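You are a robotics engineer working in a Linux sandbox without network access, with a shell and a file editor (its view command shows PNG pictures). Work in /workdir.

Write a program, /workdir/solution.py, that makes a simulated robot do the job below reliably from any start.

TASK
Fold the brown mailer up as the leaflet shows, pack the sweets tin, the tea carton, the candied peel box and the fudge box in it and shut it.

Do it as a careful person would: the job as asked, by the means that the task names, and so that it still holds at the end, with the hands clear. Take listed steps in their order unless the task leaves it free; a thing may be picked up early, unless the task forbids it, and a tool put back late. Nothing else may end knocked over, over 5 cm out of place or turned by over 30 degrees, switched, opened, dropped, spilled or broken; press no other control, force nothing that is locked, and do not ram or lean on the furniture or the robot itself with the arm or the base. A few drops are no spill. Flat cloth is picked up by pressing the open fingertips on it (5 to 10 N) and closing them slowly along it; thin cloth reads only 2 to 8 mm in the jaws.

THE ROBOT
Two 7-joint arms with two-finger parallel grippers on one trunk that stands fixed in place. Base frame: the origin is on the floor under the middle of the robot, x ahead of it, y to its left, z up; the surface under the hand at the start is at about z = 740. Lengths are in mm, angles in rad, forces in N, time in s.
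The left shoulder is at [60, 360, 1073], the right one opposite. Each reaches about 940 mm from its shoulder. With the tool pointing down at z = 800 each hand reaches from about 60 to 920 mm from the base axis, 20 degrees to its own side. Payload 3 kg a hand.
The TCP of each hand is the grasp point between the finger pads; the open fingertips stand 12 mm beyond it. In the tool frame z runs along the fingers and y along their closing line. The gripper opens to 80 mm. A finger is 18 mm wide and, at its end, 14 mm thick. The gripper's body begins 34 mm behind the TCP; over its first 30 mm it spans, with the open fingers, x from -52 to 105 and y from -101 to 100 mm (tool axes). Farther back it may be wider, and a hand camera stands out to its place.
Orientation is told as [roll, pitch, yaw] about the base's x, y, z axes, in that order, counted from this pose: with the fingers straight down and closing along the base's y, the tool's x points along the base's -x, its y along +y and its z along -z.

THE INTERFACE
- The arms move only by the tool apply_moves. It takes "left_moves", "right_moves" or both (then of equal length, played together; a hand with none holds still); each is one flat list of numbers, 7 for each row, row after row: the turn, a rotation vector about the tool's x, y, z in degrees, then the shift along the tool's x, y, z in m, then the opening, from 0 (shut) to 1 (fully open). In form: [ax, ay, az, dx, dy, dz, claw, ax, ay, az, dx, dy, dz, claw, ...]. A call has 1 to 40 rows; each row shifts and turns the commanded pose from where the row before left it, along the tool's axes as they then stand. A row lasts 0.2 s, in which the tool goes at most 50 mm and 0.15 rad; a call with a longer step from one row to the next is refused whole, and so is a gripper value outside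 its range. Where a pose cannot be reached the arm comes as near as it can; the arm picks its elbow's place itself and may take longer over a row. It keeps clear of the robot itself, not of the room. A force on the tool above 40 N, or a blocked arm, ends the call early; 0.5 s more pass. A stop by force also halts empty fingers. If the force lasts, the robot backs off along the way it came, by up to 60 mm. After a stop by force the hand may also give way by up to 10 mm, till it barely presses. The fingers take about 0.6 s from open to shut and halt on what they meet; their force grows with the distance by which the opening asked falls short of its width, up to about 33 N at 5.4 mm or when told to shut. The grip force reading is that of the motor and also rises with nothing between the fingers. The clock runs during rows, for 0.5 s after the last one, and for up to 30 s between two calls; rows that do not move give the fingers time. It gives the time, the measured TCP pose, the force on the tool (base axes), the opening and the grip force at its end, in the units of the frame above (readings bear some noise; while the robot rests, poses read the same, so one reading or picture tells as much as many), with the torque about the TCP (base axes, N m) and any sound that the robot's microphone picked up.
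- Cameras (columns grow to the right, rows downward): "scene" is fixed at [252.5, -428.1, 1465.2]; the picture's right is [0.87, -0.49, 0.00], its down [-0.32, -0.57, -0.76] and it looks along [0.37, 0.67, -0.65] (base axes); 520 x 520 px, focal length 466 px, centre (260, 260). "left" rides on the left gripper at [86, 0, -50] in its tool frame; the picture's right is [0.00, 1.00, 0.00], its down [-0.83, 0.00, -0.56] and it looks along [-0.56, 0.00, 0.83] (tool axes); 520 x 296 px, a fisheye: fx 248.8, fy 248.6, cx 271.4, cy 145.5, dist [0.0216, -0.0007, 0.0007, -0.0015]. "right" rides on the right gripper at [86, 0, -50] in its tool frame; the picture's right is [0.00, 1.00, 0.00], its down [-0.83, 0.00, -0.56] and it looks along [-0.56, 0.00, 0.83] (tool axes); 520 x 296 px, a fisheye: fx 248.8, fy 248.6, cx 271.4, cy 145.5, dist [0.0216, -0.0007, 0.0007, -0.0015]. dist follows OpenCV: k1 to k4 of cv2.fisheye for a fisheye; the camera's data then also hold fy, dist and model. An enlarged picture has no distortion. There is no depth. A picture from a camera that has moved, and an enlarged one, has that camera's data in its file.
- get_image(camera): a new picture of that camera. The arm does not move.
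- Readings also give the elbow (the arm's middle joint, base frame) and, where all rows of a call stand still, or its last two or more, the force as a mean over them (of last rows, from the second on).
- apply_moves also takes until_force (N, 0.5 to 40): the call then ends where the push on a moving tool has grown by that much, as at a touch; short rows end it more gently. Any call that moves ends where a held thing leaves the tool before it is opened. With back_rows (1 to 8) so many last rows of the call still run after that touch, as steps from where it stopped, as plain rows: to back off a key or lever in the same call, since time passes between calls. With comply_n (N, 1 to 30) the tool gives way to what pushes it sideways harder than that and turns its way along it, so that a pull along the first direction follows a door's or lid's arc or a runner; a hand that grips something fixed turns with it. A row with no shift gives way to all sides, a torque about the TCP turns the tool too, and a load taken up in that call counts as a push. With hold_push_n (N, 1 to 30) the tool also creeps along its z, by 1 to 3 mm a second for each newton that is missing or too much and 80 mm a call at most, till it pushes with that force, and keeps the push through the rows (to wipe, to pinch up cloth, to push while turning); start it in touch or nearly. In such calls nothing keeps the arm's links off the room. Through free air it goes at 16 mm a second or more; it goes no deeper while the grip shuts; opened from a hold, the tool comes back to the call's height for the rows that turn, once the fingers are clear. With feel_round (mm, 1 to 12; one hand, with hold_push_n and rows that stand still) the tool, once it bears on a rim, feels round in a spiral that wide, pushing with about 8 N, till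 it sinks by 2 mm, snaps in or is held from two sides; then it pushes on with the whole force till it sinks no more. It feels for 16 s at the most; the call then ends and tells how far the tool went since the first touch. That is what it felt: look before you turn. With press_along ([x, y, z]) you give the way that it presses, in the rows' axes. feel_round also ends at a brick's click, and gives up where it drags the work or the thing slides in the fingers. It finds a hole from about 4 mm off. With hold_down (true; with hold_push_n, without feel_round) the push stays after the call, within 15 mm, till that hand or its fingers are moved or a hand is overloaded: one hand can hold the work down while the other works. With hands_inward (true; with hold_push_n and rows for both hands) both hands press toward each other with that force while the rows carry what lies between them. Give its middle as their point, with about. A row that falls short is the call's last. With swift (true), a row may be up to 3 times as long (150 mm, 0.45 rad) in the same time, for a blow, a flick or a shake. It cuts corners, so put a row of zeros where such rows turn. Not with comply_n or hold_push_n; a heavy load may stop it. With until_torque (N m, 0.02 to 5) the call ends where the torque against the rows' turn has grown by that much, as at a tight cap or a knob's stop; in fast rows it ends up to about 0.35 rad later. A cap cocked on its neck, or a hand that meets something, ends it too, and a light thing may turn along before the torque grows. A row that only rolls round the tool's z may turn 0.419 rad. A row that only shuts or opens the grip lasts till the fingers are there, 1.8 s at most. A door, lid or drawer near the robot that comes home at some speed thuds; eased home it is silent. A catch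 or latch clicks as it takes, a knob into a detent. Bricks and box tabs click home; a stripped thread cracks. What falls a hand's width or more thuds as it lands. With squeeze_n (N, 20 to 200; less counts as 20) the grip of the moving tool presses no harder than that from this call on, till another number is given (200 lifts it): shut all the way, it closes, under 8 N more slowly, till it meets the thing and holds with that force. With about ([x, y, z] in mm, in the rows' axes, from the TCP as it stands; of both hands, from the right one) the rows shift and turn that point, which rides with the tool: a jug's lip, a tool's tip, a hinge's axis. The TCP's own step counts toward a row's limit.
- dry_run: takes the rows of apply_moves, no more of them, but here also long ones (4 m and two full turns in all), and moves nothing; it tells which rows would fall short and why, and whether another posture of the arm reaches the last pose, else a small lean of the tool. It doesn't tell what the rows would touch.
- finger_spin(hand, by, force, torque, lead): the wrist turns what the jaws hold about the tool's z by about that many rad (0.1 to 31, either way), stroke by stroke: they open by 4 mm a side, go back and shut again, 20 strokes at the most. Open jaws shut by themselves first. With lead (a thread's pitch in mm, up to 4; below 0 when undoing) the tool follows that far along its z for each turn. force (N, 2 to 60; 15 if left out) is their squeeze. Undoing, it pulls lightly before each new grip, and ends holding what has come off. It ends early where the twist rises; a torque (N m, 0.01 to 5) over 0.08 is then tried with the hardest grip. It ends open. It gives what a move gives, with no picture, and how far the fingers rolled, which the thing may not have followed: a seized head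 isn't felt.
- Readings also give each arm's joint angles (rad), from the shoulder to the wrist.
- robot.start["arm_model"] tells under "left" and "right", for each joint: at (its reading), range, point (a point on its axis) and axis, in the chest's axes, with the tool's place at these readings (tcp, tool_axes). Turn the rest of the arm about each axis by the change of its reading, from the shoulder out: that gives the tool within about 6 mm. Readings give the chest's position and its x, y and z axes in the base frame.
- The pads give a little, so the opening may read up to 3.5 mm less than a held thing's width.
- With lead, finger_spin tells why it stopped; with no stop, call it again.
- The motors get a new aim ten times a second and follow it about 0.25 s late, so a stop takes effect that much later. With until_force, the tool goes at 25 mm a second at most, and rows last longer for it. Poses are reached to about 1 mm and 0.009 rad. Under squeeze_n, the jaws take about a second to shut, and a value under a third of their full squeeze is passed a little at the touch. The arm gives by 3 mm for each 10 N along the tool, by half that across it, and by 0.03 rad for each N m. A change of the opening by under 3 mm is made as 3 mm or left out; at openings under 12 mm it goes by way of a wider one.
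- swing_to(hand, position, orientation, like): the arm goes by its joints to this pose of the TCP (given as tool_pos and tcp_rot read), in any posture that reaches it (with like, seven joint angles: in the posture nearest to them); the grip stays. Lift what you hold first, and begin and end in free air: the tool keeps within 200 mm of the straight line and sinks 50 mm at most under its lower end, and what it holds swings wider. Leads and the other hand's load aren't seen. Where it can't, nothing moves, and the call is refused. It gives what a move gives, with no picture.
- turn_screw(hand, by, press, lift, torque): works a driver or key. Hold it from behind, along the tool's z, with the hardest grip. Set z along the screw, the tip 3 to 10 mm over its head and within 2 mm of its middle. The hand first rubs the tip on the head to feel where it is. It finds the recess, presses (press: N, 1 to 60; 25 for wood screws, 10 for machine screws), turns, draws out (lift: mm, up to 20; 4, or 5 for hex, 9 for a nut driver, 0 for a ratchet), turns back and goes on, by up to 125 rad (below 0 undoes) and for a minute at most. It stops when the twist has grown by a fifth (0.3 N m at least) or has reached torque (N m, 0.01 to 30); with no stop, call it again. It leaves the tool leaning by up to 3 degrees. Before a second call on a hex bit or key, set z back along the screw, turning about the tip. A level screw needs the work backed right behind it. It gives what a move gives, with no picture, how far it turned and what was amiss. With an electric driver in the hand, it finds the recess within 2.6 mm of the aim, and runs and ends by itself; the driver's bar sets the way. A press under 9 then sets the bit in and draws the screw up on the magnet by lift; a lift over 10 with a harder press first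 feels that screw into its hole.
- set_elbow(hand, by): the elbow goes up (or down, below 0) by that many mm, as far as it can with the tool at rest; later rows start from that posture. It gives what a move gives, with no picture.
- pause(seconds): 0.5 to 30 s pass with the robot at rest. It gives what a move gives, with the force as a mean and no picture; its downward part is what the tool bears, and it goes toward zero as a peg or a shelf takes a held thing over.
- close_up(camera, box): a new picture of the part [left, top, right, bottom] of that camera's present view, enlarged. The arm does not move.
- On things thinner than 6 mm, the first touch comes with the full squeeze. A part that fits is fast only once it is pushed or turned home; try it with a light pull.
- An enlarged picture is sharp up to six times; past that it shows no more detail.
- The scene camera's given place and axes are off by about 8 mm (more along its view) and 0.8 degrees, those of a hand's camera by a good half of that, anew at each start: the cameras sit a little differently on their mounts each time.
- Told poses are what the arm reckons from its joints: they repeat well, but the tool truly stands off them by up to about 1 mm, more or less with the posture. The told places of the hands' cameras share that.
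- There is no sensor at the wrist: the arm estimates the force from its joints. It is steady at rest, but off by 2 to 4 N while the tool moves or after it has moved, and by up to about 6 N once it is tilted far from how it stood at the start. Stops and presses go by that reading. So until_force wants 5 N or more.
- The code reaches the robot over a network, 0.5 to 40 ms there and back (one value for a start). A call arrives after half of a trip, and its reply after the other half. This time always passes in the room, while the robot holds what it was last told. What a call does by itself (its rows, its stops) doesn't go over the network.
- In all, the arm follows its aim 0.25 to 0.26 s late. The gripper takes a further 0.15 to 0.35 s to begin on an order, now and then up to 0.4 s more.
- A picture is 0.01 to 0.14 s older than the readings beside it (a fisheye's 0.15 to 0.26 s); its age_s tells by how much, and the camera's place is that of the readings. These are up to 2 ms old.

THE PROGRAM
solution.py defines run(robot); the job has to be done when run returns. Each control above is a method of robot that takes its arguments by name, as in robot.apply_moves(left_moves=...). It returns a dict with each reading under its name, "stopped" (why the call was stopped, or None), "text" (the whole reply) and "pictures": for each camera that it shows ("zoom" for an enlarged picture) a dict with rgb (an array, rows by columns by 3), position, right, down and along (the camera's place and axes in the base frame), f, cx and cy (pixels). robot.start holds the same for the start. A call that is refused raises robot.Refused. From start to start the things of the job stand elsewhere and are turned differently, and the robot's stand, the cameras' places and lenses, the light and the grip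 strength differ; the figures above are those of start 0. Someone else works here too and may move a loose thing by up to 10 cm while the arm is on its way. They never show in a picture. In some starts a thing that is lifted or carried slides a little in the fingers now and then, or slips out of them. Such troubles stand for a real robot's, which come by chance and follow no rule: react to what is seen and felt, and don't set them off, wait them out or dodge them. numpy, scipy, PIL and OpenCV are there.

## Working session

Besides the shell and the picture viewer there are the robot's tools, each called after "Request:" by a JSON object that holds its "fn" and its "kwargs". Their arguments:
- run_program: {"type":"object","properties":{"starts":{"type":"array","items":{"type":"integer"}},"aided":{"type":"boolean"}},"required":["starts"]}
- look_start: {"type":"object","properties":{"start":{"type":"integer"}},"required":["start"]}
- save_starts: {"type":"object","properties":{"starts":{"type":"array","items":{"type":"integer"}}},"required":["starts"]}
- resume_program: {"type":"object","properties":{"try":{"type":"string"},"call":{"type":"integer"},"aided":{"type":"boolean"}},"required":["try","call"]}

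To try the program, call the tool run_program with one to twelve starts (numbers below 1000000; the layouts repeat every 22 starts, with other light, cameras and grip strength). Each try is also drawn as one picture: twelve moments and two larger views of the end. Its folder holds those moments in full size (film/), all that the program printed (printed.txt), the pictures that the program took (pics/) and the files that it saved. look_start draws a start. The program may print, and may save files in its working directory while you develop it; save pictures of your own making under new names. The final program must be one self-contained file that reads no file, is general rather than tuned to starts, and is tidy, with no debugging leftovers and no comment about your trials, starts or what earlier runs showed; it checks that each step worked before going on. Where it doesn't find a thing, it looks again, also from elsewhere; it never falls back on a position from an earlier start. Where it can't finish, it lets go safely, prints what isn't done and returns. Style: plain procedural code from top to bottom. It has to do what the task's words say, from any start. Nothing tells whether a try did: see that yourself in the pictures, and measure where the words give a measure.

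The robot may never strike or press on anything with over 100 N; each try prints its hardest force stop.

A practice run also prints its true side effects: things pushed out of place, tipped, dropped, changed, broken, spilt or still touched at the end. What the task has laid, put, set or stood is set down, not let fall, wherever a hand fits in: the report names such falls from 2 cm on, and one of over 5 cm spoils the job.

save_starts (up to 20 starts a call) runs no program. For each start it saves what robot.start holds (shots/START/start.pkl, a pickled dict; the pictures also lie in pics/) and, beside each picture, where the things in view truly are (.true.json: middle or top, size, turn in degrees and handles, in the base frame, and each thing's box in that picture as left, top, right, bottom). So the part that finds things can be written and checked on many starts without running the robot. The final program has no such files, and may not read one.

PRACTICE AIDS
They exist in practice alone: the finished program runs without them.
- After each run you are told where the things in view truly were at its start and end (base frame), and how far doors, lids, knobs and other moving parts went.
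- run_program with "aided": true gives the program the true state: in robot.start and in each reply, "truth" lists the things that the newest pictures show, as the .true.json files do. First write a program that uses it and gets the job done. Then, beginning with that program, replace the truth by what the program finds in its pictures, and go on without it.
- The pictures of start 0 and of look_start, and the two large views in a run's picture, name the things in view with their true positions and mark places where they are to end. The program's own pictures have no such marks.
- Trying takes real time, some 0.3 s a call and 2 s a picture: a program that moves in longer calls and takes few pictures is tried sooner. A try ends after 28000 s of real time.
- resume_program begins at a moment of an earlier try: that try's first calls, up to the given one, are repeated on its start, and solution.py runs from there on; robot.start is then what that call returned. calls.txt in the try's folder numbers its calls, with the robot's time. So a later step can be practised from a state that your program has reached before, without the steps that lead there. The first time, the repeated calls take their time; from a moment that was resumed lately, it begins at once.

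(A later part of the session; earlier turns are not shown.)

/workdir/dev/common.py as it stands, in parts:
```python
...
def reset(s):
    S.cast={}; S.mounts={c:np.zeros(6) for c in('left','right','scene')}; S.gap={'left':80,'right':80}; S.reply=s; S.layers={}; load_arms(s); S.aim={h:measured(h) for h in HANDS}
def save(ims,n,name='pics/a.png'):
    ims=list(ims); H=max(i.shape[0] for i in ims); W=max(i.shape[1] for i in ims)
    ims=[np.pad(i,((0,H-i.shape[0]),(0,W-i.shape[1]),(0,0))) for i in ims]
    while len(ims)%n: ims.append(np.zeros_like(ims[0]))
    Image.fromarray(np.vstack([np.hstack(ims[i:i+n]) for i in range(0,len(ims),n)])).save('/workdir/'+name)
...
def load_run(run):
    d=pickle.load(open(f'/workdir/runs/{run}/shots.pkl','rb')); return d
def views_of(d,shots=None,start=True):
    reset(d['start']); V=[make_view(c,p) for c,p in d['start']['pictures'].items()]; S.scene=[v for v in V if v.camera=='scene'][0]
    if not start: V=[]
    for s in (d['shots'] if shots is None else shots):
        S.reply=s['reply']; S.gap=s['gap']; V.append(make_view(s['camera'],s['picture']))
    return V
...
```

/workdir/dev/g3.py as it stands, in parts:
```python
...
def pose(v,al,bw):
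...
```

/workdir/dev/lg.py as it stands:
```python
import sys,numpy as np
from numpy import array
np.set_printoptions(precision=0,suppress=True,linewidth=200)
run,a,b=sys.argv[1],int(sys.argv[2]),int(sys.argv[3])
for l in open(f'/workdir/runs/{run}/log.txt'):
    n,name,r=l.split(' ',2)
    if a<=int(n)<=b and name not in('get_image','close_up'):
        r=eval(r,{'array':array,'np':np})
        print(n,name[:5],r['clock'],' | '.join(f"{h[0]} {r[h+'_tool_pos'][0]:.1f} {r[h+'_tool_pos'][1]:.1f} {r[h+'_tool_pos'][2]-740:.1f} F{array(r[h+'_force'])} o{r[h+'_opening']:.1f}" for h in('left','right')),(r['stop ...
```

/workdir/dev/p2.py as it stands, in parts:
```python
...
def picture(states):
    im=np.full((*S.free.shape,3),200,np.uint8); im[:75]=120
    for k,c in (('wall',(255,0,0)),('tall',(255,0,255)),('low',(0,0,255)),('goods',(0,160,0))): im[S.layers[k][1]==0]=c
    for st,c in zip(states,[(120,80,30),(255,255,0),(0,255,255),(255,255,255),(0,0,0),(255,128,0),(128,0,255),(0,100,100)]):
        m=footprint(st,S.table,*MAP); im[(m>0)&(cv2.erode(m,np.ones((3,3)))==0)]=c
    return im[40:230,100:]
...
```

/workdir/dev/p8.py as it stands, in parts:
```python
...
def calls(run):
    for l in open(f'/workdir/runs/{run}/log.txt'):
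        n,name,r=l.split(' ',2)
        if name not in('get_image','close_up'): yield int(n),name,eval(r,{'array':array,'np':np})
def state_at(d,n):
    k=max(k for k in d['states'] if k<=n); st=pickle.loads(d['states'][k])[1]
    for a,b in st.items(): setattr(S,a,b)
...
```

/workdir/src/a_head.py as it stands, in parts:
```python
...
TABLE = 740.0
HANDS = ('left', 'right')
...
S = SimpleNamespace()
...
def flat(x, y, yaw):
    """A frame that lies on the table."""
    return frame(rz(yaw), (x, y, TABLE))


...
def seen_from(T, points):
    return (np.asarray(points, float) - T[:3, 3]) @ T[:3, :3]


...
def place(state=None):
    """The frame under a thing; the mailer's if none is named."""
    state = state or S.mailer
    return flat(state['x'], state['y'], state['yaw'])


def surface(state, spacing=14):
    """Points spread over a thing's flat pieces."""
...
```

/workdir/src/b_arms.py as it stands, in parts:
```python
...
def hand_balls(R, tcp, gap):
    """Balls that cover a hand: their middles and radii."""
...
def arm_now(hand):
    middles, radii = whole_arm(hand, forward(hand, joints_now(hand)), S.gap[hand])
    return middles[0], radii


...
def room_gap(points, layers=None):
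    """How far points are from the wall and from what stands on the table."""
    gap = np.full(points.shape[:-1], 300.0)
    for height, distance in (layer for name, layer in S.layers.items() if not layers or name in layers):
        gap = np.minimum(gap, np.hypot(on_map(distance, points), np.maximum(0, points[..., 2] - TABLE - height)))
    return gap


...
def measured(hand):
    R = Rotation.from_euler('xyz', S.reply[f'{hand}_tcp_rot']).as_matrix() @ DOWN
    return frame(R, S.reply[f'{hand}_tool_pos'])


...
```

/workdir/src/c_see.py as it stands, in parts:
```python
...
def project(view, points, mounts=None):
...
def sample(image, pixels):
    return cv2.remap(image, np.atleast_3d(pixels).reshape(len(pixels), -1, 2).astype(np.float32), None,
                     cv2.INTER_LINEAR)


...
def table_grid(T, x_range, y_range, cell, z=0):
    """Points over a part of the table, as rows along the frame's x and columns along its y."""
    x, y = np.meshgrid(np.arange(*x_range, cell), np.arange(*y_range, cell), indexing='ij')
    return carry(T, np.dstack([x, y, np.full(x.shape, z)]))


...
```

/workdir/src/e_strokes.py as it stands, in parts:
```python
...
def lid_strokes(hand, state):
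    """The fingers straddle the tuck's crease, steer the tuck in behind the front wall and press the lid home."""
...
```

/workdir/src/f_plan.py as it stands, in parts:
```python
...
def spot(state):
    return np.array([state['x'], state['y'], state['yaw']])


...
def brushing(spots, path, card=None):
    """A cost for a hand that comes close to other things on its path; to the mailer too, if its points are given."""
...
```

Request:
{"fn": "run_program", "kwargs": {"starts": [13,16,0,8], "aided": true}}

```text
start 13: the program ran to its end; ended at 956 s after 547 calls; force stops 1, the hardest at 40 N; side effects: none; picture: runs/092_start13/film.png
truly, at the start (base frame, mm): brown mailer middle [443.0, 171.0, 741.0], turned -153.0 degrees; sweets tin middle [317.0, 517.0, 750.0], turned -66.0 degrees; brown mailer inside top [445.0, 168.0, 743.0], turned -153.0 degrees; tea carton middle [555.0, 521.0, 750.0], turned 147.0 degrees; candied peel box middle [560.0, 403.0, 749.0], turned 128.0 degrees; fudge box middle [401.0, 422.0, 750.0], turned -80.0 degrees; brown mailer back wall middle [484.0, 90.0, 742.0], turned to 0.3 degrees (shut 90.0, open 0.0); brown mailer lid middle [524.0, 11.0, 743.0], turned to 1.0 degrees (shut 90.0, open 0.0); brown mailer left back ear middle [587.0, 144.0, 742.0], turned to 0.0 degrees (shut 90.0, open 0.0); brown mailer left lid wing middle [618.0, 58.0, 743.0], turned to -0.0 degrees (shut 90.0, open 0.0); brown mailer left outer wall middle [554.0, 228.0, 742.0], turned to 0.3 degrees (shut 90.0, open 0.0); brown mailer tuck flap middle [563.0, -65.0, 745.0], turned to 0.2 degrees (shut 90.0, open 0.0); brown mailer right lid wing middle [430.0, -37.0, 743.0], turned to -0.0 degrees (shut 90.0,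 open 0.0); brown mailer right back ear middle [380.0, 39.0, 742.0], turned to -0.0 degrees (shut 90.0, open 0.0); brown mailer left wall top middle [585.0, 244.0, 742.0], turned to 0.0 degrees (shut 90.0, open 0.0); brown mailer right outer wall middle [331.0, 115.0, 742.0], turned to 0.4 degrees (shut 90.0, open 0.0)
truly, at the end (base frame, mm): brown mailer right wall top middle [496.0, 5.0, 805.0], turned to 81.1 degrees (shut 90.0, open 0.0); brown mailer left wall top middle [470.0, 183.0, 805.0], turned to 80.8 degrees (shut 90.0, open 0.0); holder side middle [367.0, -185.0, 766.0], turned -90.0 degrees; brown mailer right front ear middle [463.0, 0.0, 772.0], turned to 89.5 degrees (shut 90.0, open 0.0); brown mailer right outer wall middle [497.0, 2.0, 773.0], turned to 89.6 degrees (shut 90.0, open 0.0); brown mailer left outer wall middle [470.0, 187.0, 773.0], turned to 89.6 degrees (shut 90.0, open 0.0); brown mailer right lid wing middle [495.0, 15.0, 780.0], turned to 93.6 degrees (shut 90.0, open 0.0); brown mailer right inner wall middle [496.0, 9.0, 775.0], turned to 98.2 degrees (shut 90.0, open 0.0); brown mailer left lid wing middle [472.0, 174.0, 780.0], turned to 93.1 degrees (shut 90.0, open 0.0); brown mailer left inner wall middle [471.0, 180.0, 775.0], turned to 98.5 degrees (shut 90.0, open 0.0); napkin middle [589.0, -165.0, 754.0], its own corners [[625.0, -196.0, 741.0], [678.0, -255.0, 769.0], [441.0, -272.0, 741.0], [532.0, 5.0, 752.0]], 50% lying open; holder side middle [321.0, -185.0, 766.0], turned -90.0 degrees; brown mailer lid middle [483.0, 94.0, 803.0], turned to 90.4 degrees (shut 90.0, open 0.0); holder side middle [275.0, -185.0, 766.0], turned -90.0 degrees; brown mailer tuck flap middle [427.0, 86.0, 773.0], turned to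 89.2 degrees (shut 90.0, open 0.0); brown mailer front wall middle [424.0, 86.0, 773.0], turned to 89.2 degrees (shut 90.0, open 0.0)
truly, parts that move: brown mailer back wall turns from 90 (shut) to 0 (open) degrees: 0.3 at the start, 0 to 138.2 on the way, 91.2 at the end; brown mailer lid turns from 90 (shut) to 0 (open) degrees: 1 at the start, -1.5 to 90.4 on the way, 90.4 at the end; brown mailer left back ear turns from 90 (shut) to 0 (open) degrees: 0 at the start, -5.4 to 134 on the way, 89.5 at the end; brown mailer left lid wing turns from 90 (shut) to 0 (open) degrees: -0 at the start, -0 to 168.6 on the way, 93.1 at the end; brown mailer left outer wall turns from 90 (shut) to 0 (open) degrees: 0.3 at the start, -0 to 90.4 on the way, 89.6 at the end; brown mailer tuck flap turns from 90 (shut) to 0 (open) degrees: 0.2 at the start, -0.8 to 111.9 on the way, 89.2 at the end; brown mailer right lid wing turns from 90 (shut) to 0 (open) degrees: -0 at the start, -0 to 165.4 on the way, 93.6 at the end; brown mailer right back ear turns from 90 (shut) to 0 (open) degrees: -0 at the start, -5.4 to 131.5 on the way, 89.5 at the end
[11] survey (441.9,171.1,-153.1)   | off 1.0,-0.6,-0.1 {'swe': (317, 514, 114), 'tea': (554, 519, 147), 'can': (558, 401, 127), 'fud': (401, 420, 99)}
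[33] q0.75 [ 450.  161. -148.]   | off 0.7,-1.2,-0.2
--0@33 [54] q0.73 [ 379.  169. -129.]   | off 0.5,-1.6,-0.0
[75] q0.66 [310. 174. -90.]   | off 0.7,-1.7,0.6
While going to look: the right hand has no clear way to its next place.
[102] q0.77 87    | off 1.1,-1.5,-0.1
--1@102 [124] q0.73 19    | off 0.9,-4.4,-0.2 tilt 18
--2@124 [147] q0.76 79    | off 0.5,0.1,0.0
--3@147 [163] q0.75 [ 468.  156. -113.]   | off 0.6,-0.4,0.0
[189] q0.75 78 84    | off 0.1,-0.9,0.4
--4@189 [214] q0.76 76 85    | off 0.6,-0.8,-0.2
--5@214 [250] q0.74 90  c2  | off -0.1,0.4,-0.1
--6@250 [281] q0.75 90  c2  | off 0.6,-0.6,-0.1
--7@281 While packing the fudge box: it does not lie as it did.
   STOP 335 apply_moves stopped in row 7 (left hand): the held thing left the tool; the commanded pose is now the 
While packing the fudge box: stopped in row 7 (left hand): the held thing left the tool.
[344] q0.75 [ 474.  155. -113.] c2  | off -0.1,-1.0,-0.3
--8@405    STOP 408 apply_moves stopped in row 6 (right hand): the force on the tool passed its limit at 40 N (the reading
While moving the mailer: stopped in row 6 (right hand): the force on the tool passed its limit at 40 N (the readings are from after the stop).
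REFUSED swing_to it found no way there; nothing moved
[419] q0.63 [ 474.  154. -113.]   | off 0.1,-0.6,-0.2
While folding the left wing: the left hand has no clear way to its next place.
[436] q0.73 1    | off 0.6,-0.6,-0.4
[453] q0.65 [474.  95. -81.]   | off -0.3,-0.8,-0.3
   STOP 466 apply_moves stopped in row 5 (left hand): the held thing left the tool; the commanded pose is now the 
[479] q0.65 90    | off 0.0,-0.5,0.3
--9@479 [504] q0.62 95    | off -0.3,-1.1,0.2
--10@504 [523] q0.67 43    | off 0.2,-0.8,-0.1
--11@523 [546] q0.65 86    | off -0.6,-1.3,0.5
The mailer is folded, packed and shut.
real 2174 cpu 113 clock 956.2

start 16: the program ran to its end; ended at 684 s after 413 calls; force stops 1, the hardest at 40 N; side effects: none; picture: runs/092_start16/film.png
truly, at the start (base frame, mm): brown mailer middle [589.0, -349.0, 741.0], turned -165.0 degrees; sweets tin middle [840.0, -138.0, 750.0], turned -135.0 degrees; brown mailer inside top [590.0, -353.0, 743.0], turned -165.0 degrees; tea carton middle [869.0, -42.0, 750.0], turned 133.0 degrees; candied peel box middle [749.0, -11.0, 749.0], turned -108.0 degrees; fudge box middle [843.0, -251.0, 750.0], turned 144.0 degrees; brown mailer right outer wall middle [468.0, -381.0, 741.0], turned to -0.0 degrees (shut 90.0, open 0.0); brown mailer back wall middle [612.0, -437.0, 741.0], turned to -0.0 degrees (shut 90.0, open 0.0); brown mailer right back ear middle [499.0, -465.0, 741.0], turned to 0.0 degrees (shut 90.0, open 0.0); brown mailer right wall top middle [434.0, -390.0, 741.0], turned to 0.0 degrees (shut 90.0, open 0.0); brown mailer front wall middle [566.0, -262.0, 741.0], turned to 0.0 degrees (shut 90.0, open 0.0); brown mailer right front ear middle [454.0, -293.0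, 741.0], turned to -0.0 degrees (shut 90.0, open 0.0); brown mailer right inner wall middle [401.0, -399.0, 741.0], turned to 0.0 degrees (shut 90.0, open 0.0); brown mailer lid middle [634.0, -523.0, 741.0], turned to -0.0 degrees (shut 90.0, open 0.0); brown mailer right lid wing middle [533.0, -550.0, 741.0], turned to 0.0 degrees (shut 90.0, open 0.0); brown mailer left outer wall middle [710.0, -318.0, 741.0], turned to -0.0 degrees (shut 90.0, open 0.0)
truly, at the end (base frame, mm): brown mailer middle [558.0, -277.0, 741.0], turned -72.0 degrees; sweets tin middle [840.0, -138.0, 750.0], turned -135.0 degrees; brown mailer inside top [561.0, -276.0, 743.0], turned -72.0 degrees; tea carton middle [869.0, -42.0, 750.0], turned 133.0 degrees; candied peel box middle [749.0, -11.0, 749.0], turned -108.0 degrees; fudge box middle [853.0, -238.0, 750.0], turned 120.0 degrees; brown mailer left lid wing middle [583.0, -159.0, 863.0], turned to 0.5 degrees (shut 90.0, open 0.0); brown mailer right lid wing middle [647.0, -359.0, 863.0], turned to 0.9 degrees (shut 90.0, open 0.0); brown mailer tuck flap middle [615.0, -259.0, 947.0], turned to 1.2 degrees (shut 90.0, open 0.0); brown mailer left wall top middle [530.0, -192.0, 805.0], turned to 75.3 degrees (shut 90.0, open 0.0); brown mailer right inner wall middle [616.0, -459.0, 760.0], turned to -0.2 degrees (shut 90.0, open 0.0); brown mailer right front ear middle [554.0, -388.0, 771.0], turned to 55.8 degrees (shut 90.0, open 0.0); brown mailer left outer wall middle [529.0, -188.0, 773.0], turned to 89.7 degrees (shut 90.0, open 0.0); brown mailer left inner wall middle [531.0, -195.0, 775.0], turned to 103.9 degrees (shut 90.0, open 0.0); brown mailer right wall top middle [606.0, -429.0, 746.0], turned to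 21.1 degrees (shut 90.0, open 0.0); brown mailer lid middle [615.0, -259.0, 862.0], turned to 0.8 degrees (shut 90.0, open 0.0)
truly, parts that move: brown mailer right outer wall turns from 90 (shut) to 0 (open) degrees: -0 at the start, -0 to 17.1 on the way, 2.9 at the end; brown mailer back wall turns from 90 (shut) to 0 (open) degrees: -0 at the start, -0 to 137.8 on the way, 89 at the end; brown mailer right back ear turns from 90 (shut) to 0 (open) degrees: 0 at the start, -4.8 to 132.6 on the way, 75.8 at the end; brown mailer right wall top turns from 90 (shut) to 0 (open) degrees: 0 at the start, -0.3 to 44.4 on the way, 21.1 at the end; brown mailer front wall turns from 90 (shut) to 0 (open) degrees: 0 at the start, 0 to 147.8 on the way, 90.9 at the end; brown mailer right front ear turns from 90 (shut) to 0 (open) degrees: -0 at the start, -30.8 to 121.4 on the way, 55.8 at the end; brown mailer right inner wall turns from 90 (shut) to 0 (open) degrees: 0 at the start, -0.4 to 14.4 on the way, -0.2 at the end; brown mailer lid turns from 90 (shut) to 0 (open) degrees: -0 at the start, -1.7 to 10 on the way, 0.8 at the end
[11] survey (589.9,-348.1,-165.1)   | off -1.1,-0.6,-0.1 {'swe': (841, -138, 43), 'tea': (869, -41, -46), 'can': (749, -10, 72), 'fud': (843, -250, -36)}
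[33] q0.79 [ 592. -344. -163.]   | off -1.3,-0.7,-0.1
--0@33 While going to look: the left hand has no clear way to its next place.
[55] q0.77 [ 524. -267. -134.]   | off -1.1,-0.4,0.6
[80] q0.74 85    | off -0.8,1.1,-0.2
--1@80 [96] q0.64 [ 530. -311.  -62.]   | off 1.5,1.2,0.5
[118] q0.68 19    | off 2.1,-1.7,0.9 tilt 18
--2@118 [134] q0.73 [ 533. -269. -118.]   | off -0.7,-1.9,0.5 tilt 19
[157] q0.74 78    | off -0.6,1.0,0.1
--3@157    STOP 174 apply_moves stopped in row 10 (right hand): the force on the tool passed its limit at 40 N (the readin
While folding the left ears in: stopped in row 10 (right hand): the force on the tool passed its limit at 40 N (the readings are from after the stop).
[184] q0.72 73 12    | off -0.6,0.4,-0.0
[204] q0.75 73 80    | off -0.9,0.6,-0.0
--4@204 [231] q0.74 78 69    | off -0.7,0.6,0.5
--5@231 [267] q0.70 90  c2  | off -0.9,0.8,0.3
--6@267 [284] q0.67 [ 581. -268.  -73.]   | off 0.8,2.1,0.5
While rolling the right side wall over: the right fingers stand 4.6 mm apart.
[316] q0.60 12    | off -0.1,2.3,0.5 rwt!20
While rolling the right side wall over: the right fingers stand 4.6 mm apart.
[348] q0.59 7    | off -0.1,1.4,0.7 rwt!20
While rolling the right side wall over: the right fingers stand 4.5 mm apart.
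[380] q0.65 13    | off 0.4,2.7,-0.1 rwt!21
While rolling the right side wall over: the right fingers stand 0.0 mm apart.
[411] q0.64 14    | off 0.5,2.1,-0.3 rwt!21
Stopped, as rolling the right side wall over did not work. Not done: rolling the right side wall over, packing the goods, folding the left wing, folding the right wing, folding the tuck, shutting the lid.
real 1693 cpu 90 clock 683.6

start 0: the program ran to its end; ended at 882 s after 512 calls; force stops 4, the hardest at 45 N; side effects: none; picture: runs/092_start0/film.png
truly, at the start (base frame, mm): brown mailer middle [474.0, 84.0, 741.0], turned -110.0 degrees; sweets tin middle [402.0, 426.0, 750.0], turned -148.0 degrees; brown mailer inside top [478.0, 83.0, 743.0], turned -110.0 degrees; tea carton middle [516.0, 421.0, 750.0], turned -43.0 degrees; candied peel box middle [775.0, 338.0, 749.0], turned -84.0 degrees; fudge box middle [625.0, 376.0, 750.0], turned 46.0 degrees; brown mailer front wall middle [390.0, 116.0, 741.0], turned to 0.0 degrees (shut 90.0, open 0.0); brown mailer right front ear middle [350.0, 6.0, 741.0], turned to -0.0 degrees (shut 90.0, open 0.0); brown mailer right outer wall middle [431.0, -33.0, 741.0], turned to -0.0 degrees (shut 90.0, open 0.0); brown mailer right wall top middle [419.0, -66.0, 741.0], turned to 0.0 degrees (shut 90.0, open 0.0); brown mailer back wall middle [559.0, 53.0, 741.0], turned to -0.0 degrees (shut 90.0, open 0.0); brown mailer right inner wall middle [407.0, -98.0, 741.0], turned to 0.0 degrees (shut 90.0, open 0.0); brown mailer right back ear middle [517.0, -56.0, 741.0], turned to 0.0 degrees (shut 90.0, open 0.0); brown mailer left front ear middle [431.0, 224.0, 741.0], turned to -0.0 degrees (shut 90.0, open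 0.0); brown mailer left outer wall middle [518.0, 201.0, 741.0], turned to -0.0 degrees (shut 90.0, open 0.0); brown mailer left wall top middle [530.0, 234.0, 741.0], turned to 0.0 degrees (shut 90.0, open 0.0)
truly, at the end (base frame, mm): brown mailer middle [813.0, 67.0, 741.0], turned -99.0 degrees; sweets tin middle [820.0, 31.0, 773.0], turned -7.0 degrees; brown mailer inside top [817.0, 66.0, 743.0], turned -99.0 degrees; tea carton middle [804.0, 35.0, 753.0], turned -7.0 degrees; candied peel box middle [827.0, 101.0, 752.0], turned -9.0 degrees; fudge box middle [828.0, 101.0, 772.0], turned -10.0 degrees; napkin middle [672.0, -208.0, 757.0], its own corners [[685.0, -227.0, 740.0], [713.0, -304.0, 768.0], [567.0, -308.0, 741.0], [589.0, -131.0, 741.0]], 32% lying open; brown mailer tuck flap middle [776.0, 73.0, 896.0], turned to 52.3 degrees (shut 90.0, open 0.0); brown mailer right lid wing middle [807.0, -13.0, 837.0], turned to 95.4 degrees (shut 90.0, open 0.0); brown mailer right wall top middle [800.0, -22.0, 805.0], turned to 84.0 degrees (shut 90.0, open 0.0); holder side middle [467.0, -235.0, 766.0], turned -90.0 degrees; brown mailer right outer wall middle [799.0, -25.0, 773.0], turned to 89.6 degrees (shut 90.0, open 0.0); brown mailer right inner wall middle [800.0, -18.0, 774.0], turned to 95.3 degrees (shut 90.0, open 0.0); brown mailer lid middle [838.0, 63.0, 850.0], turned to 37.8 degrees (shut 90.0, open 0.0); holder side middle [421.0, -235.0, 766.0], turned -90.0 degrees; brown mailer front wall middle [755.0, 76.0, 773.0], turned to 89.6 degrees (shut 90.0, open 0.0)
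truly, parts that move: brown mailer front wall turns from 90 (shut) to 0 (open) degrees: 0 at the start, 0 to 149.2 on the way, 89.6 at the end; brown mailer right front ear turns from 90 (shut) to 0 (open) degrees: -0 at the start, -37.3 to 144.8 on the way, 89.5 at the end; brown mailer right outer wall turns from 90 (shut) to 0 (open) degrees: -0 at the start, -0.6 to 90.4 on the way, 89.6 at the end; brown mailer right wall top turns from 90 (shut) to 0 (open) degrees: 0 at the start, -0.3 to 98.4 on the way, 84 at the end; brown mailer back wall turns from 90 (shut) to 0 (open) degrees: -0 at the start, -0 to 138.4 on the way, 90.9 at the end; brown mailer right inner wall turns from 90 (shut) to 0 (open) degrees: 0 at the start, -0.1 to 110.5 on the way, 95.3 at the end; brown mailer right back ear turns from 90 (shut) to 0 (open) degrees: 0 at the start, -5.7 to 132.2 on the way, 89.5 at the end; brown mailer left front ear turns from 90 (shut) to 0 (open) degrees: -0 at the start, -37.3 to 149.1 on the way, 89.5 at the end
e force on the tool passed its limit at 40 N (the reading
While shutting the lid: stopped in row 5 (right hand): the force on the tool passed its limit at 40 N (the readings are from after the stop).
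[405] q0.61 38    | off -1.5,-0.9,0.6 t!52
While moving the mailer: the mailer has been moved.
   STOP 414 swing_to stopped (left hand): the arm was blocked; the commanded pose is now the measured one
While going to look: stopped (left hand): the arm was blocked.
   STOP 418 apply_moves stopped in row 5 (left hand): the arm was blocked; the commanded pose is now the measured 
While going to look: stopped in row 5 (left hand): the arm was blocked.
[422] q0.60 [ 591.  101. -105.]   | off -0.7,-1.2,-0.5 t!52
   STOP 433 apply_moves stopped in row 5 (right hand): the force on the tool passed its limit at 45 N (the reading
While shutting the lid: stopped in row 5 (right hand): the force on the tool passed its limit at 45 N (the readings are from after the stop).
[444] q0.60 39    | off -0.4,-0.7,-0.5 t!52
While moving the mailer: the mailer has been moved.
[458] q0.66 [ 679.   89. -109.]   | off 1.7,-0.7,-0.7 t!52
   STOP 468 apply_moves stopped in row 5 (right hand): the force on the tool passed its limit at 45 N (the reading
While shutting the lid: stopped in row 5 (right hand): the force on the tool passed its limit at 45 N (the readings are from after the stop).
[480] q0.58 39    | off 0.3,-1.0,-0.1 t!52
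While moving the mailer: the mailer has been moved.
   STOP 490 swing_to stopped (left hand): the arm was blocked; the commanded pose is now the measured one
While going to look: stopped (left hand): the arm was blocked.
   STOP 491 swing_to stopped (left hand): the arm was blocked; the commanded pose is now the measured one
While going to look: stopped (left hand): the arm was blocked.
[495] q0.61 [ 768.   76. -110.]   | off 1.3,-3.0,-0.2 t!52
While shutting the lid: the left hand has no clear way to its next place.
   STOP 504 swing_to stopped (left hand): the arm was blocked; the commanded pose is now the measured one
While going to look: stopped (left hand): the arm was blocked.
   STOP 507 swing_to stopped (left hand): the force on the tool passed its limit at 40 N (the readings are from
While going to look: stopped (left hand): the force on the tool passed its limit at 40 N (the readings are from after the stop).
[511] q0.58 37    | off 0.1,-2.2,-1.5 t!52
Stopped, as shutting the lid did not work. Not done: shutting the lid.
real 1953 cpu 156 clock 881.5

start 8: the program ran to its end; ended at 703 s after 415 calls; force stops 0; side effects: none; picture: runs/092_start8/film.png
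truly, at the start (base frame, mm): brown mailer middle [485.0, 157.0, 741.0], turned -102.0 degrees; sweets tin middle [551.0, 457.0, 750.0], turned -47.0 degrees; brown mailer inside top [489.0, 156.0, 743.0], turned -102.0 degrees; tea carton middle [676.0, 316.0, 750.0], turned -123.0 degrees; candied peel box middle [775.0, 293.0, 749.0], turned 22.0 degrees; fudge box middle [714.0, 434.0, 750.0], turned -126.0 degrees; brown mailer right outer wall middle [458.0, 35.0, 741.0], turned to -0.0 degrees (shut 90.0, open 0.0); brown mailer right wall top middle [451.0, 1.0, 741.0], turned to 0.0 degrees (shut 90.0, open 0.0); brown mailer right back ear middle [547.0, 25.0, 741.0], turned to 0.0 degrees (shut 90.0, open 0.0); brown mailer right inner wall middle [444.0, -32.0, 741.0], turned to 0.0 degrees (shut 90.0, open 0.0); brown mailer right front ear middle [373.0, 63.0, 741.0], turned to -0.0 degrees (shut 90.0, open 0.0); brown mailer back wall middle [574.0, 138.0, 741.0], turned to -0.0 degrees (shut 90.0, open 0.0); brown mailer right lid wing middle [639.0, 16.0, 741.0], turned to 0.0 degrees (shut 90.0, open 0.0); brown mailer front wall middle [397.0, 177.0, 741.0], turned to 0.0 degrees (shut 90.0, open 0.0); brown mailer lid middle [660.0, 119.0, 741.0], turned to -0.0 degrees (shut 90.0, open 0.0); brown mailer left front ear middle [423.0, 290.0, 741.0], turned to -0.0 degrees (shut 90.0, open 0.0)
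truly, at the end (base frame, mm): brown mailer middle [549.0, 72.0, 741.0], turned -94.0 degrees; brown mailer right wall top middle [542.0, -18.0, 805.0], turned to 79.8 degrees (shut 90.0, open 0.0); brown mailer left wall top middle [556.0, 162.0, 805.0], turned to 80.0 degrees (shut 90.0, open 0.0); holder side middle [471.0, -235.0, 766.0], turned -90.0 degrees; holder side middle [517.0, -235.0, 766.0], turned -90.0 degrees; holder side middle [425.0, -235.0, 766.0], turned -90.0 degrees; brown mailer right front ear middle [509.0, -15.0, 772.0], turned to 89.5 degrees (shut 90.0, open 0.0); brown mailer right outer wall middle [542.0, -21.0, 773.0], turned to 89.6 degrees (shut 90.0, open 0.0); brown mailer left front ear middle [523.0, 164.0, 772.0], turned to 89.5 degrees (shut 90.0, open 0.0); brown mailer right lid wing middle [543.0, -7.0, 780.0], turned to 97.0 degrees (shut 90.0, open 0.0); brown mailer left outer wall middle [556.0, 165.0, 773.0], turned to 89.6 degrees (shut 90.0, open 0.0); brown mailer right inner wall middle [543.0, -14.0, 775.0], turned to 99.5 degrees (shut 90.0, open 0.0); brown mailer left lid wing middle [555.0, 152.0, 780.0], turned to 93.6 degrees (shut 90.0, open 0.0); brown mailer left inner wall middle [555.0, 158.0, 775.0], turned to 99.2 degrees (shut 90.0, open 0.0); brown mailer lid middle [549.0, 72.0, 803.0], turned to 89.8 degrees (shut 90.0, open 0.0); brown mailer tuck flap middle [493.0, 76.0, 774.0], turned to 89.8 degrees (shut 90.0, open 0.0)
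truly, parts that move: brown mailer right outer wall turns from 90 (shut) to 0 (open) degrees: -0 at the start, -0 to 90.4 on the way, 89.6 at the end; brown mailer right wall top turns from 90 (shut) to 0 (open) degrees: 0 at the start, -0.3 to 94.1 on the way, 79.8 at the end; brown mailer right back ear turns from 90 (shut) to 0 (open) degrees: 0 at the start, -4.7 to 133.2 on the way, 89.5 at the end; brown mailer right inner wall turns from 90 (shut) to 0 (open) degrees: 0 at the start, -0.2 to 111.1 on the way, 99.5 at the end; brown mailer right front ear turns from 90 (shut) to 0 (open) degrees: -0 at the start, -34.7 to 153.4 on the way, 89.5 at the end; brown mailer back wall turns from 90 (shut) to 0 (open) degrees: -0 at the start, -0 to 137.8 on the way, 91.1 at the end; brown mailer right lid wing turns from 90 (shut) to 0 (open) degrees: 0 at the start, 0 to 166.6 on the way, 97 at the end; brown mailer front wall turns from 90 (shut) to 0 (open) degrees: 0 at the start, 0 to 148.6 on the way, 89.2 at the end
[11] survey (485.1,159.4,-102.1)   | off -2.4,-0.4,-0.1 {'swe': (551, 461, 134), 'tea': (677, 318, 57), 'can': (776, 295, 22), 'fud': (714, 436, 54)}
--0@11 [32] q0.75 [459. 134. -90.]   | off -1.1,-0.4,0.1
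[58] q0.79 86    | off -1.6,-0.2,0.7
--1@58 [80] q0.79 19    | off -1.6,-2.6,-0.3 tilt 18
--2@80 [103] q0.76 78    | off -1.7,1.1,-0.1
--3@103 [119] q0.78 [520.  76. -96.]   | off -2.0,0.1,0.2
[146] q0.79 75 84    | off -1.9,-0.0,0.2
--4@146 [171] q0.74 76 89    | off -1.6,-0.1,-0.1
--5@171 [207] q0.70 90  c2  | off -2.4,0.5,0.4
--6@207 [238] q0.71 90  c2  | off -2.7,0.8,-0.2 rwt!80 rfe!90
--7@238 --8@324 [349] q0.71 96    | off -3.2,0.6,0.6 rwt!80 rfe!90
--9@349 [374] q0.70 98    | off -3.0,0.8,0.3 rwt!80 rfe!90
--10@374 [393] q0.66 43    | off -3.1,0.3,-0.1 rwt!80 rfe!90
--11@393 [415] q0.73 84    | off -2.5,0.7,-0.1 rwt!80 rfe!90
The mailer is folded, packed and shut.
real 1624 cpu 78 clock 703.2
```

```bash
cd /workdir && grep -v STOP runs/092_start0/printed.txt | head -22 | cut -c1-200; python3 dev/lg.py 092_start0 384 403
```

```text
[11] survey (473.6,85.3,-110.4)   | off -1.1,-0.8,-0.4 {'swe': (401, 426, 32), 'tea': (515, 421, 137), 'can': (772, 338, 97), 'fud': (624, 376, 45)}
--0@11 [32] q0.81 [406.  97. -90.]   | off -0.7,-0.7,0.3
[57] q0.76 85    | off -1.1,-0.5,-0.3
--1@57 [79] q0.76 18    | off -0.4,-2.6,0.5 tilt 18
--2@79 [102] q0.78 79    | off -0.6,-0.6,0.1
--3@102 [118] q0.80 [ 523.  118. -112.]   | off -0.3,-1.2,0.3
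[143] q0.78 77 82    | off -0.3,-0.7,0.1
--4@143 [168] q0.76 77 83    | off -0.7,-1.1,0.5
--5@168 [205] q0.69 90  c2  | off -2.6,-1.5,-0.1
--6@205 [236] q0.70 90  c2  | off -1.6,-0.7,0.1
--7@236 While packing the fudge box: it does not lie as it did.
--8@316 [342] q0.64 98    | off -1.4,-1.2,0.5
--9@342 [367] q0.64 91    | off -1.3,-0.3,0.2
--10@367 [385] q0.65 53    | off -1.3,-0.7,0.1
While shutting the lid: stopped in row 5 (right hand): the force on the tool passed its limit at 40 N (the readings are from after the stop).
[405] q0.61 38    | off -1.5,-0.9,0.6 t!52
While moving the mailer: the mailer has been moved.
While going to look: stopped (left hand): the arm was blocked.
While going to look: stopped in row 5 (left hand): the arm was blocked.
[422] q0.60 [ 591.  101. -105.]   | off -0.7,-1.2,-0.5 t!52
While shutting the lid: stopped in row 5 (right hand): the force on the tool passed its limit at 45 N (the readings are from after the stop).
[444] q0.60 39    | off -0.4,-0.7,-0.5 t!52
386 swing 645.9 l 559.6 105.8 283.1 F[ 0. -1.  0.] o80.0 | r 402.6 -74.4 240.8 F[ 3. -1. -2.] o79.5  
387 apply 647.4 l 559.6 105.9 283.2 F[ 0. -1.  1.] o37.4 | r 402.6 -74.2 240.8 F[ 3. -1. -2.] o79.5  
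388 pause 648.4 l 559.6 105.9 283.2 F[ 0. -1.  1.] o37.4 | r 402.6 -74.2 240.8 F[ 3. -1. -2.] o79.5  
391 apply 649.5 l 560.5 105.0 233.3 F[-0. -0.  0.] o37.4 | r 402.5 -74.2 240.9 F[ 4. -0. -1.] o79.5  
392 apply 653.8 l 508.8 126.0 137.9 F[-0.  0.  2.] o38.6 | r 402.6 -74.2 240.8 F[ 3. -0. -1.] o79.5  
393 swing 655.9 l 508.7 125.8 138.1 F[-1. -1.  3.] o38.6 | r 579.2 -47.5 159.7 F[ 2. -0. -1.] o79.5  
394 apply 657.6 l 508.7 125.8 138.0 F[-0. -1.  2.] o38.6 | r 579.4 -47.7 159.5 F[ 2.  0. -1.] o0.0  
395 apply 659.2 l 508.8 126.6 138.3 F[-1. -1.  4.] o38.6 | r 592.7 0.1 79.7 F[ 6. -0.  4.] o0.0 stopped in row 5 (right hand): 
396 apply 660.5 l 508.9 126.9 138.5 F[-1. -0.  3.] o38.6 | r 604.5 -31.2 127.0 F[ 3. -1. -2.] o0.0  
397 apply 661.8 l 497.2 131.2 197.3 F[-1. -1.  2.] o38.6 | r 604.5 -31.2 127.0 F[ 4. -1. -1.] o0.0  
398 swing 664.2 l 497.2 130.9 197.0 F[-2. -1.  2.] o38.6 | r 405.4 -74.6 240.9 F[ 3.  0. -0.] o0.0  
399 apply 665.7 l 497.3 131.1 197.0 F[-1. -1.  1.] o38.6 | r 405.0 -74.3 240.7 F[ 4.  1. -1.] o80.0  
400 swing 667.7 l 548.0 352.9 240.8 F[-3. -1.  2.] o38.6 | r 405.1 -74.2 240.7 F[ 4. -0. -0.] o80.0  
401 apply 669.0 l 547.6 352.7 240.6 F[-2. -0.  1.] o79.8 | r 405.0 -74.4 240.7 F[ 5.  0. -1.] o80.0  
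402 pause 670.0 l 547.7 352.7 240.6 F[-2. -0.  2.] o79.8 | r 405.0 -74.4 240.7 F[ 4.  0. -1.] o80.0  
```

View /workdir/runs/092_start0/film.png

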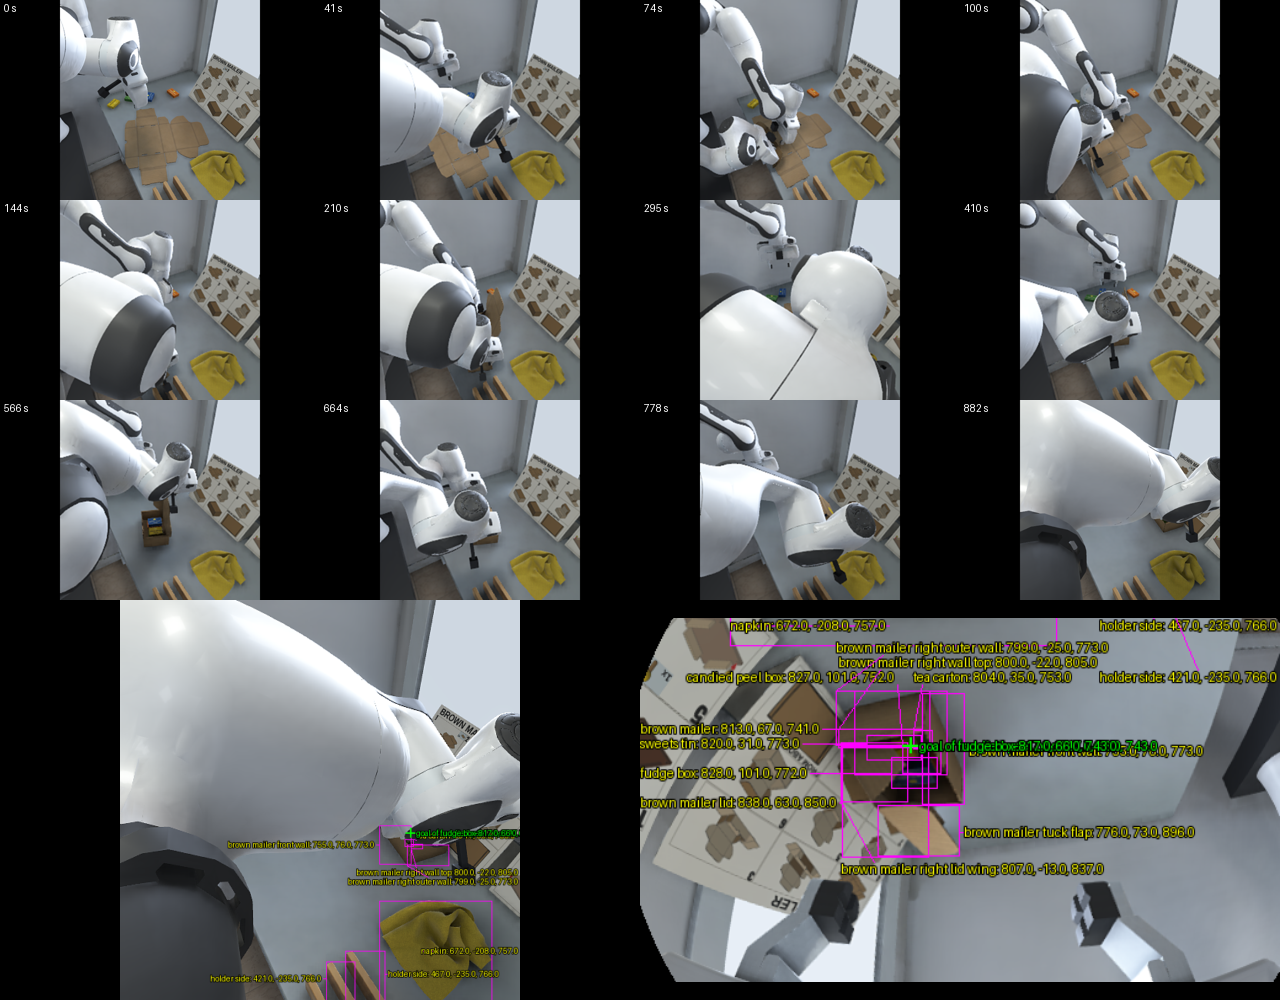

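```bash
cd /workdir && grep -E "^395 " runs/092_start0/log.txt | cut -c1-1300; cat > dev/p10.py <<'EOF'
import sys; a=sys.argv[1:]; sys.argv=sys.argv[:1]
exec(open('/workdir/dev/p8.py').read().split('if args:')[0])
run=a[0]; d=load_run(run); reset(d['start'])
for n,name,r in calls(run):
    if str(n) in a[1:]:
        state_at(d,n); S.mailer=[s['mailer'] for s in d['shots'] if s['n']<n][-1]
        S.reply=r; S.gap={h:r[h+'_opening'] for h in HANDS}
        (p,ra),(b,rb)=arm_now('left'),arm_now('right'); dd=np.linalg.norm(p[:,None]-b,axis=2)-ra[:,None]-rb; i,j=np.unravel_index(dd.argmin(),dd.shape)
        print(n,'arms',round(dd.min()),i,j,seen_from(place(),p[i]).round(),seen_from(place(),b[j]).round(),[k for k in r if 'lean' in k])
        card=cKDTree(surface(S.mailer,5))
        for h in HANDS:
            mm,rr=arm_now(h); out=[]
            for L in ('wall','tall','low','goods','card','table'):
                g=(card.query(mm)[0] if L=='card' else mm[:,2]-TABLE if L=='table' else room_gap(mm,(L,)))-rr; out.append(f'{L} {g.min():.0f}#{g.argmin()}')
            print('   ',h,seen_from(place(),measured(h)[:3,3]).round(),*out,np.round(r[h+'_joint angles'],2).tolist())
EOF
python3 dev/p10.py 092_start0 395 433 414; python3 dev/p10.py 092_start13 408; python3 dev/p10.py 092_start16 174; python3 dev/lg.py 092_start8 394 408 | cut -c1-120
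```

```text
395 apply_moves {'stopped': 'stopped in row 5 (right hand): the force on the tool passed its limit at 40 N (the readings are from after the stop); the commanded pose is now the measured one', 'clock': 659.2, 'left_tool_pos': [508.8, 126.6, 878.3], 'left_tcp_rot': [0.208, -0.003, -1.951], 'left_force': [-0.7, -1.3, 3.5], 'left_ft_torque': [0.03, -0.1, -0.17], 'left_opening': 38.6, 'left_gripper_force': 0.1, 'left_joint angles': [0.445, 0.168, 0.028, 2.517, -0.082, 0.251, -1.403], 'left_elbow': [179.9, 300.2, 1371.1], 'right_tool_pos': [592.7, 0.1, 819.7], 'right_tcp_rot': [-0.005, -0.613, 1.979], 'right_force': [5.6, -0.4, 4.5], 'right_ft_torque': [0.17, 0.26, -0.07], 'right_opening': 0.0, 'right_gripper_force': 0.0, 'right_joint angles': [0.079, 0.717, 0.449, 1.854, 0.532, 0.675, -1.983], 'right_elbow': [319.9, -304.1, 1262.1], "right joints allow a turn about the tool's z of": [4.363, -2.618], 'chest position': [-0.3, 0.1, 1073.0], 'chest axes': [[1.0, 0.0001, 0.0001], [-0.0001, 1.0, -0.0001], [-0.0001, 0.0001, 1.0]], 'stops so far': '1, the hardest at 40 N', 'stopped in row 5 (right hand)': 'the force on the tool passed its limit at 40 N (the readings are from after the stop); the commanded pose is now the measured one'}
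395 arms 75 21 25 [ -0.  46. 213.] [ 88. 111. 156.] []
    left [ -0. -15. 138.] wall 140#1 tall 230#0 low 230#0 goods 230#0 card -22#19 table 120#9 [0.44, 0.17, 0.03, 2.52, -0.08, 0.25, -1.4]
    right [ 86. 110.  80.] wall 230#0 tall 138#14 low 7#23 goods 230#0 card 35#25 table 59#23 [0.08, 0.72, 0.45, 1.85, 0.53, 0.68, -1.98]
414 arms 194 2 5 [ 168. -456.  555.] [ 290. -194.  458.] ['the left wrist leant on something, up to 12 N']
    left [-202. -283.  242.] wall -4#30 tall 230#0 low 230#0 goods 230#0 card 264#11 table 229#9 [-1.27, -0.84, 0.89, 2.8, 1.05, 1.43, -2.46]
    right [ 73. -59. 178.] wall 230#0 tall 230#0 low 172#23 goods 230#0 card 19#9 table 165#9 [0.27, 0.31, 0.5, 2.26, 0.04, 0.3, -0.51]
433 arms 74 21 25 [ -1.  46. 213.] [ 87. 110. 157.] []
    left [ -0. -15. 138.] wall 60#1 tall 189#21 low 216#25 goods 230#0 card -7#9 table 120#9 [-0.41, 0.49, 0.83, 2.22, -0.83, 0.51, -0.79]
    right [ 84. 109.  82.] wall 230#0 tall 58#14 low 12#23 goods 230#0 card 34#11 table 60#23 [0.08, 0.92, 0.42, 1.47, 0.36, 0.92, -1.97]
408 arms -19 13 26 [ -72. -135.  233.] [ -35. -145.  240.] []
    left [-50. -59. 175.] wall 140#1 tall 170#22 low 230#0 goods 180#9 card 12#21 table 163#11 [0.27, -0.1, -0.03, 2.64, 0.52, 0.75, -2.15]
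    right [   1. -142.  102.] wall 230#0 tall 230#0 low 230#0 goods 113#11 card 79#11 table 90#11 [1.41, 0.61, -0.27, 1.87, -0.21, 0.71, 1.76]
174 arms 226 25 26 [-105.  -84.  107.] [164. -34. 150.] []
    left [-134.  -73.   38.] wall 140#1 tall 230#0 low 230#0 goods 135#23 card 21#17 table 18#9 [0.31, 0.82, 0.45, 1.85, -0.5, 0.37, -1.0]
    right [200.   1.  15.] wall 230#0 tall 230#0 low 3#23 goods 230#0 card 2#11 table 3#9 [-0.44, 0.37, 0.12, 2.7, -0.48, 0.09, -0.92]
394 swing 672.1 l 593.5 70.6 282.6 F[ 1. -0.  1.] o79.9 | r 467.8 -146.0 240.5 F[0. 1. 1.] o79.6  
395 apply 673.4 l 593.6 70.9 282.7 F[ 1. -1.  1.] o36.9 | r 467.8 -145.7 240.4 F[0. 1. 1.] o79.6  
396 pause 674.4 l 593.5 70.9 282.7 F[ 1. -1.  0.] o36.9 | r 467.9 -145.7 240.4 F[0. 1. 1.] o79.6  
399 apply 675.6 l 594.5 71.4 233.4 F[ 2. -0.  0.] o36.9 | r 467.6 -145.6 240.5 F[0. 0. 1.] o79.6  
400 apply 680.1 l 537.0 75.1 139.2 F[0. 0. 4.] o40.2 | r 467.5 -145.6 240.6 F[ 0. -1.  1.] o79.6  
401 swing 682.8 l 537.0 75.0 138.6 F[0. 0. 4.] o40.2 | r 657.2 -68.9 159.6 F[0. 1. 1.] o79.6  
402 apply 684.5 l 537.0 75.0 138.5 F[1. 0. 3.] o40.2 | r 657.4 -68.5 160.0 F[-0.  1.  0.] o0.0  
403 apply 686.0 l 536.9 75.0 138.4 F[ 1. -0.  3.] o40.2 | r 647.2 -6.9 44.8 F[-0. -0.  1.] o0.0  
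404 apply 687.4 l 536.9 74.9 138.4 F[ 1. -0.  3.] o40.2 | r 626.7 -5.8 45.2 F[1. 0. 0.] o0.0  
405 apply 691.1 l 495.3 78.2 76.7 F[1. 0. 1.] o79.6 | r 626.8 -6.1 45.1 F[0. 1. 1.] o0.0  
406 pause 692.6 l 495.3 78.2 76.5 F[1. 0. 0.] o79.6 | r 626.9 -6.1 45.1 F[0. 1. 1.] o0.0  
407 apply 693.7 l 495.4 78.4 156.1 F[ 3. -0. -1.] o79.6 | r 626.9 -6.0 45.1 F[ 1. -0. -0.] o0.0  
408 apply 695.7 l 495.7 78.1 155.7 F[ 2. -0. -0.] o79.6 | r 657.4 -68.1 160.4 F[ 0. -0.  0.] o0.0  
```

```bash
cd /workdir && cat > dev/p11.py <<'EOF'
import sys; sys.argv=sys.argv[:1]
exec(open('/workdir/dev/p8.py').read().split('if args:')[0])
run='092_start0'; d=load_run(run); V=views_of(d,d['shots'][:5]); state_at(d,395)
T=flat(0,0,0); im=np.ma.median(np.ma.array([np.ma.array(sample(v.picture['rgb'],project(v,table_grid(T,(400,950),(-350,300),1))).astype('f4'),mask=np.dstack([~(sample(v.usable,project(v,table_grid(T,(400,950),(-350,300),1)))>0.9)]*3)) for v in V]),0).filled(0).astype('u1').copy()
for n in (395,433,468):
    S.mailer=[s['mailer'] for s in d['shots'] if s['n']<n][-1]
    st=lid_strokes('left',S.mailer); pose=st[4].paths['right'][-1]; W=place()@pose.T
    m,r=hand_balls(W[:3,:3],W[:3,3],0); print(n,spot(S.mailer),m[14].round(),(m[:,2]-740-r).round().tolist(),brushing(spot(S.mailer),[pose]))
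    for p,q in zip(m,r):
        if p[2]-740-q<60: cv2.circle(im,(int(p[1]+350),int(p[0]-400)),int(q),(255,0,0),1)
save([im]+[np.array(Image.open(f)) [...,:3] for f in sorted(glob.glob('/workdir/runs/092_start0/film/*'))[9:10]],2)
EOF
python3 dev/p11.py; python3 dev/lg.py 092_start0 431 434;python3 dev/lg.py 092_start0 466 469
```

```text
395 [ 522.8  120.4 -111.9] [631. -88. 788.] [33.0, 47.0, 33.0, 47.0, 67.0, 86.0, 67.0, 86.0, 67.0, 86.0, 67.0, 86.0, 67.0, 86.0, 24.0, 70.0, 101.0, 145.0, 145.0, 118.0, 155.0, 196.0] 0.012087915198056506
433 [ 591.   101.  -105.5] [722. -94. 788.] [33.0, 47.0, 33.0, 47.0, 67.0, 86.0, 67.0, 86.0, 67.0, 86.0, 67.0, 86.0, 67.0, 86.0, 24.0, 70.0, 101.0, 145.0, 145.0, 118.0, 155.0, 196.0] 0.0
468 [ 678.9   88.6 -108.7] [ 799. -114.  788.] [33.0, 47.0, 33.0, 47.0, 67.0, 86.0, 67.0, 86.0, 67.0, 86.0, 67.0, 86.0, 67.0, 86.0, 24.0, 70.0, 101.0, 145.0, 145.0, 118.0, 155.0, 196.0] 20.646674331468674
431 swing 726.8 l 576.4 105.1 137.9 F[-0. -2.  3.] o38.6 | r 666.0 -59.7 159.7 F[ 3.  1. -2.] o80.0  
432 apply 728.5 l 576.3 105.1 137.9 F[-0. -2.  3.] o38.6 | r 666.0 -59.9 160.1 F[5. 0. 0.] o0.0  
433 apply 730.1 l 576.3 105.5 137.6 F[ 0. -2.  2.] o38.6 | r 674.0 -9.0 82.2 F[5. 0. 4.] o6.1 stopped in row 5 (right hand): 
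434 apply 732.2 l 576.4 105.1 137.7 F[ 0. -2.  3.] o38.6 | r 674.7 -9.3 82.9 F[ 2. -2. -1.] o22.0  
466 swing 792.9 l 664.7 93.8 138.3 F[-3. -1.  2.] o38.6 | r 744.2 -75.5 399.9 F[ 6. -2.  2.] o79.8  
467 apply 795.8 l 664.7 93.8 138.2 F[-2. -0.  2.] o38.6 | r 744.6 -75.8 159.4 F[5. 1. 0.] o0.0  
468 apply 797.4 l 664.8 93.9 137.9 F[-2. -1.  2.] o38.9 | r 756.7 -22.6 81.6 F[2. 1. 4.] o1.2 stopped in row 5 (right hand): 
469 apply 799.6 l 664.9 93.7 138.0 F[-2. -1.  2.] o38.9 | r 758.2 -23.1 82.6 F[ 3. -1.  1.] o17.1  
```

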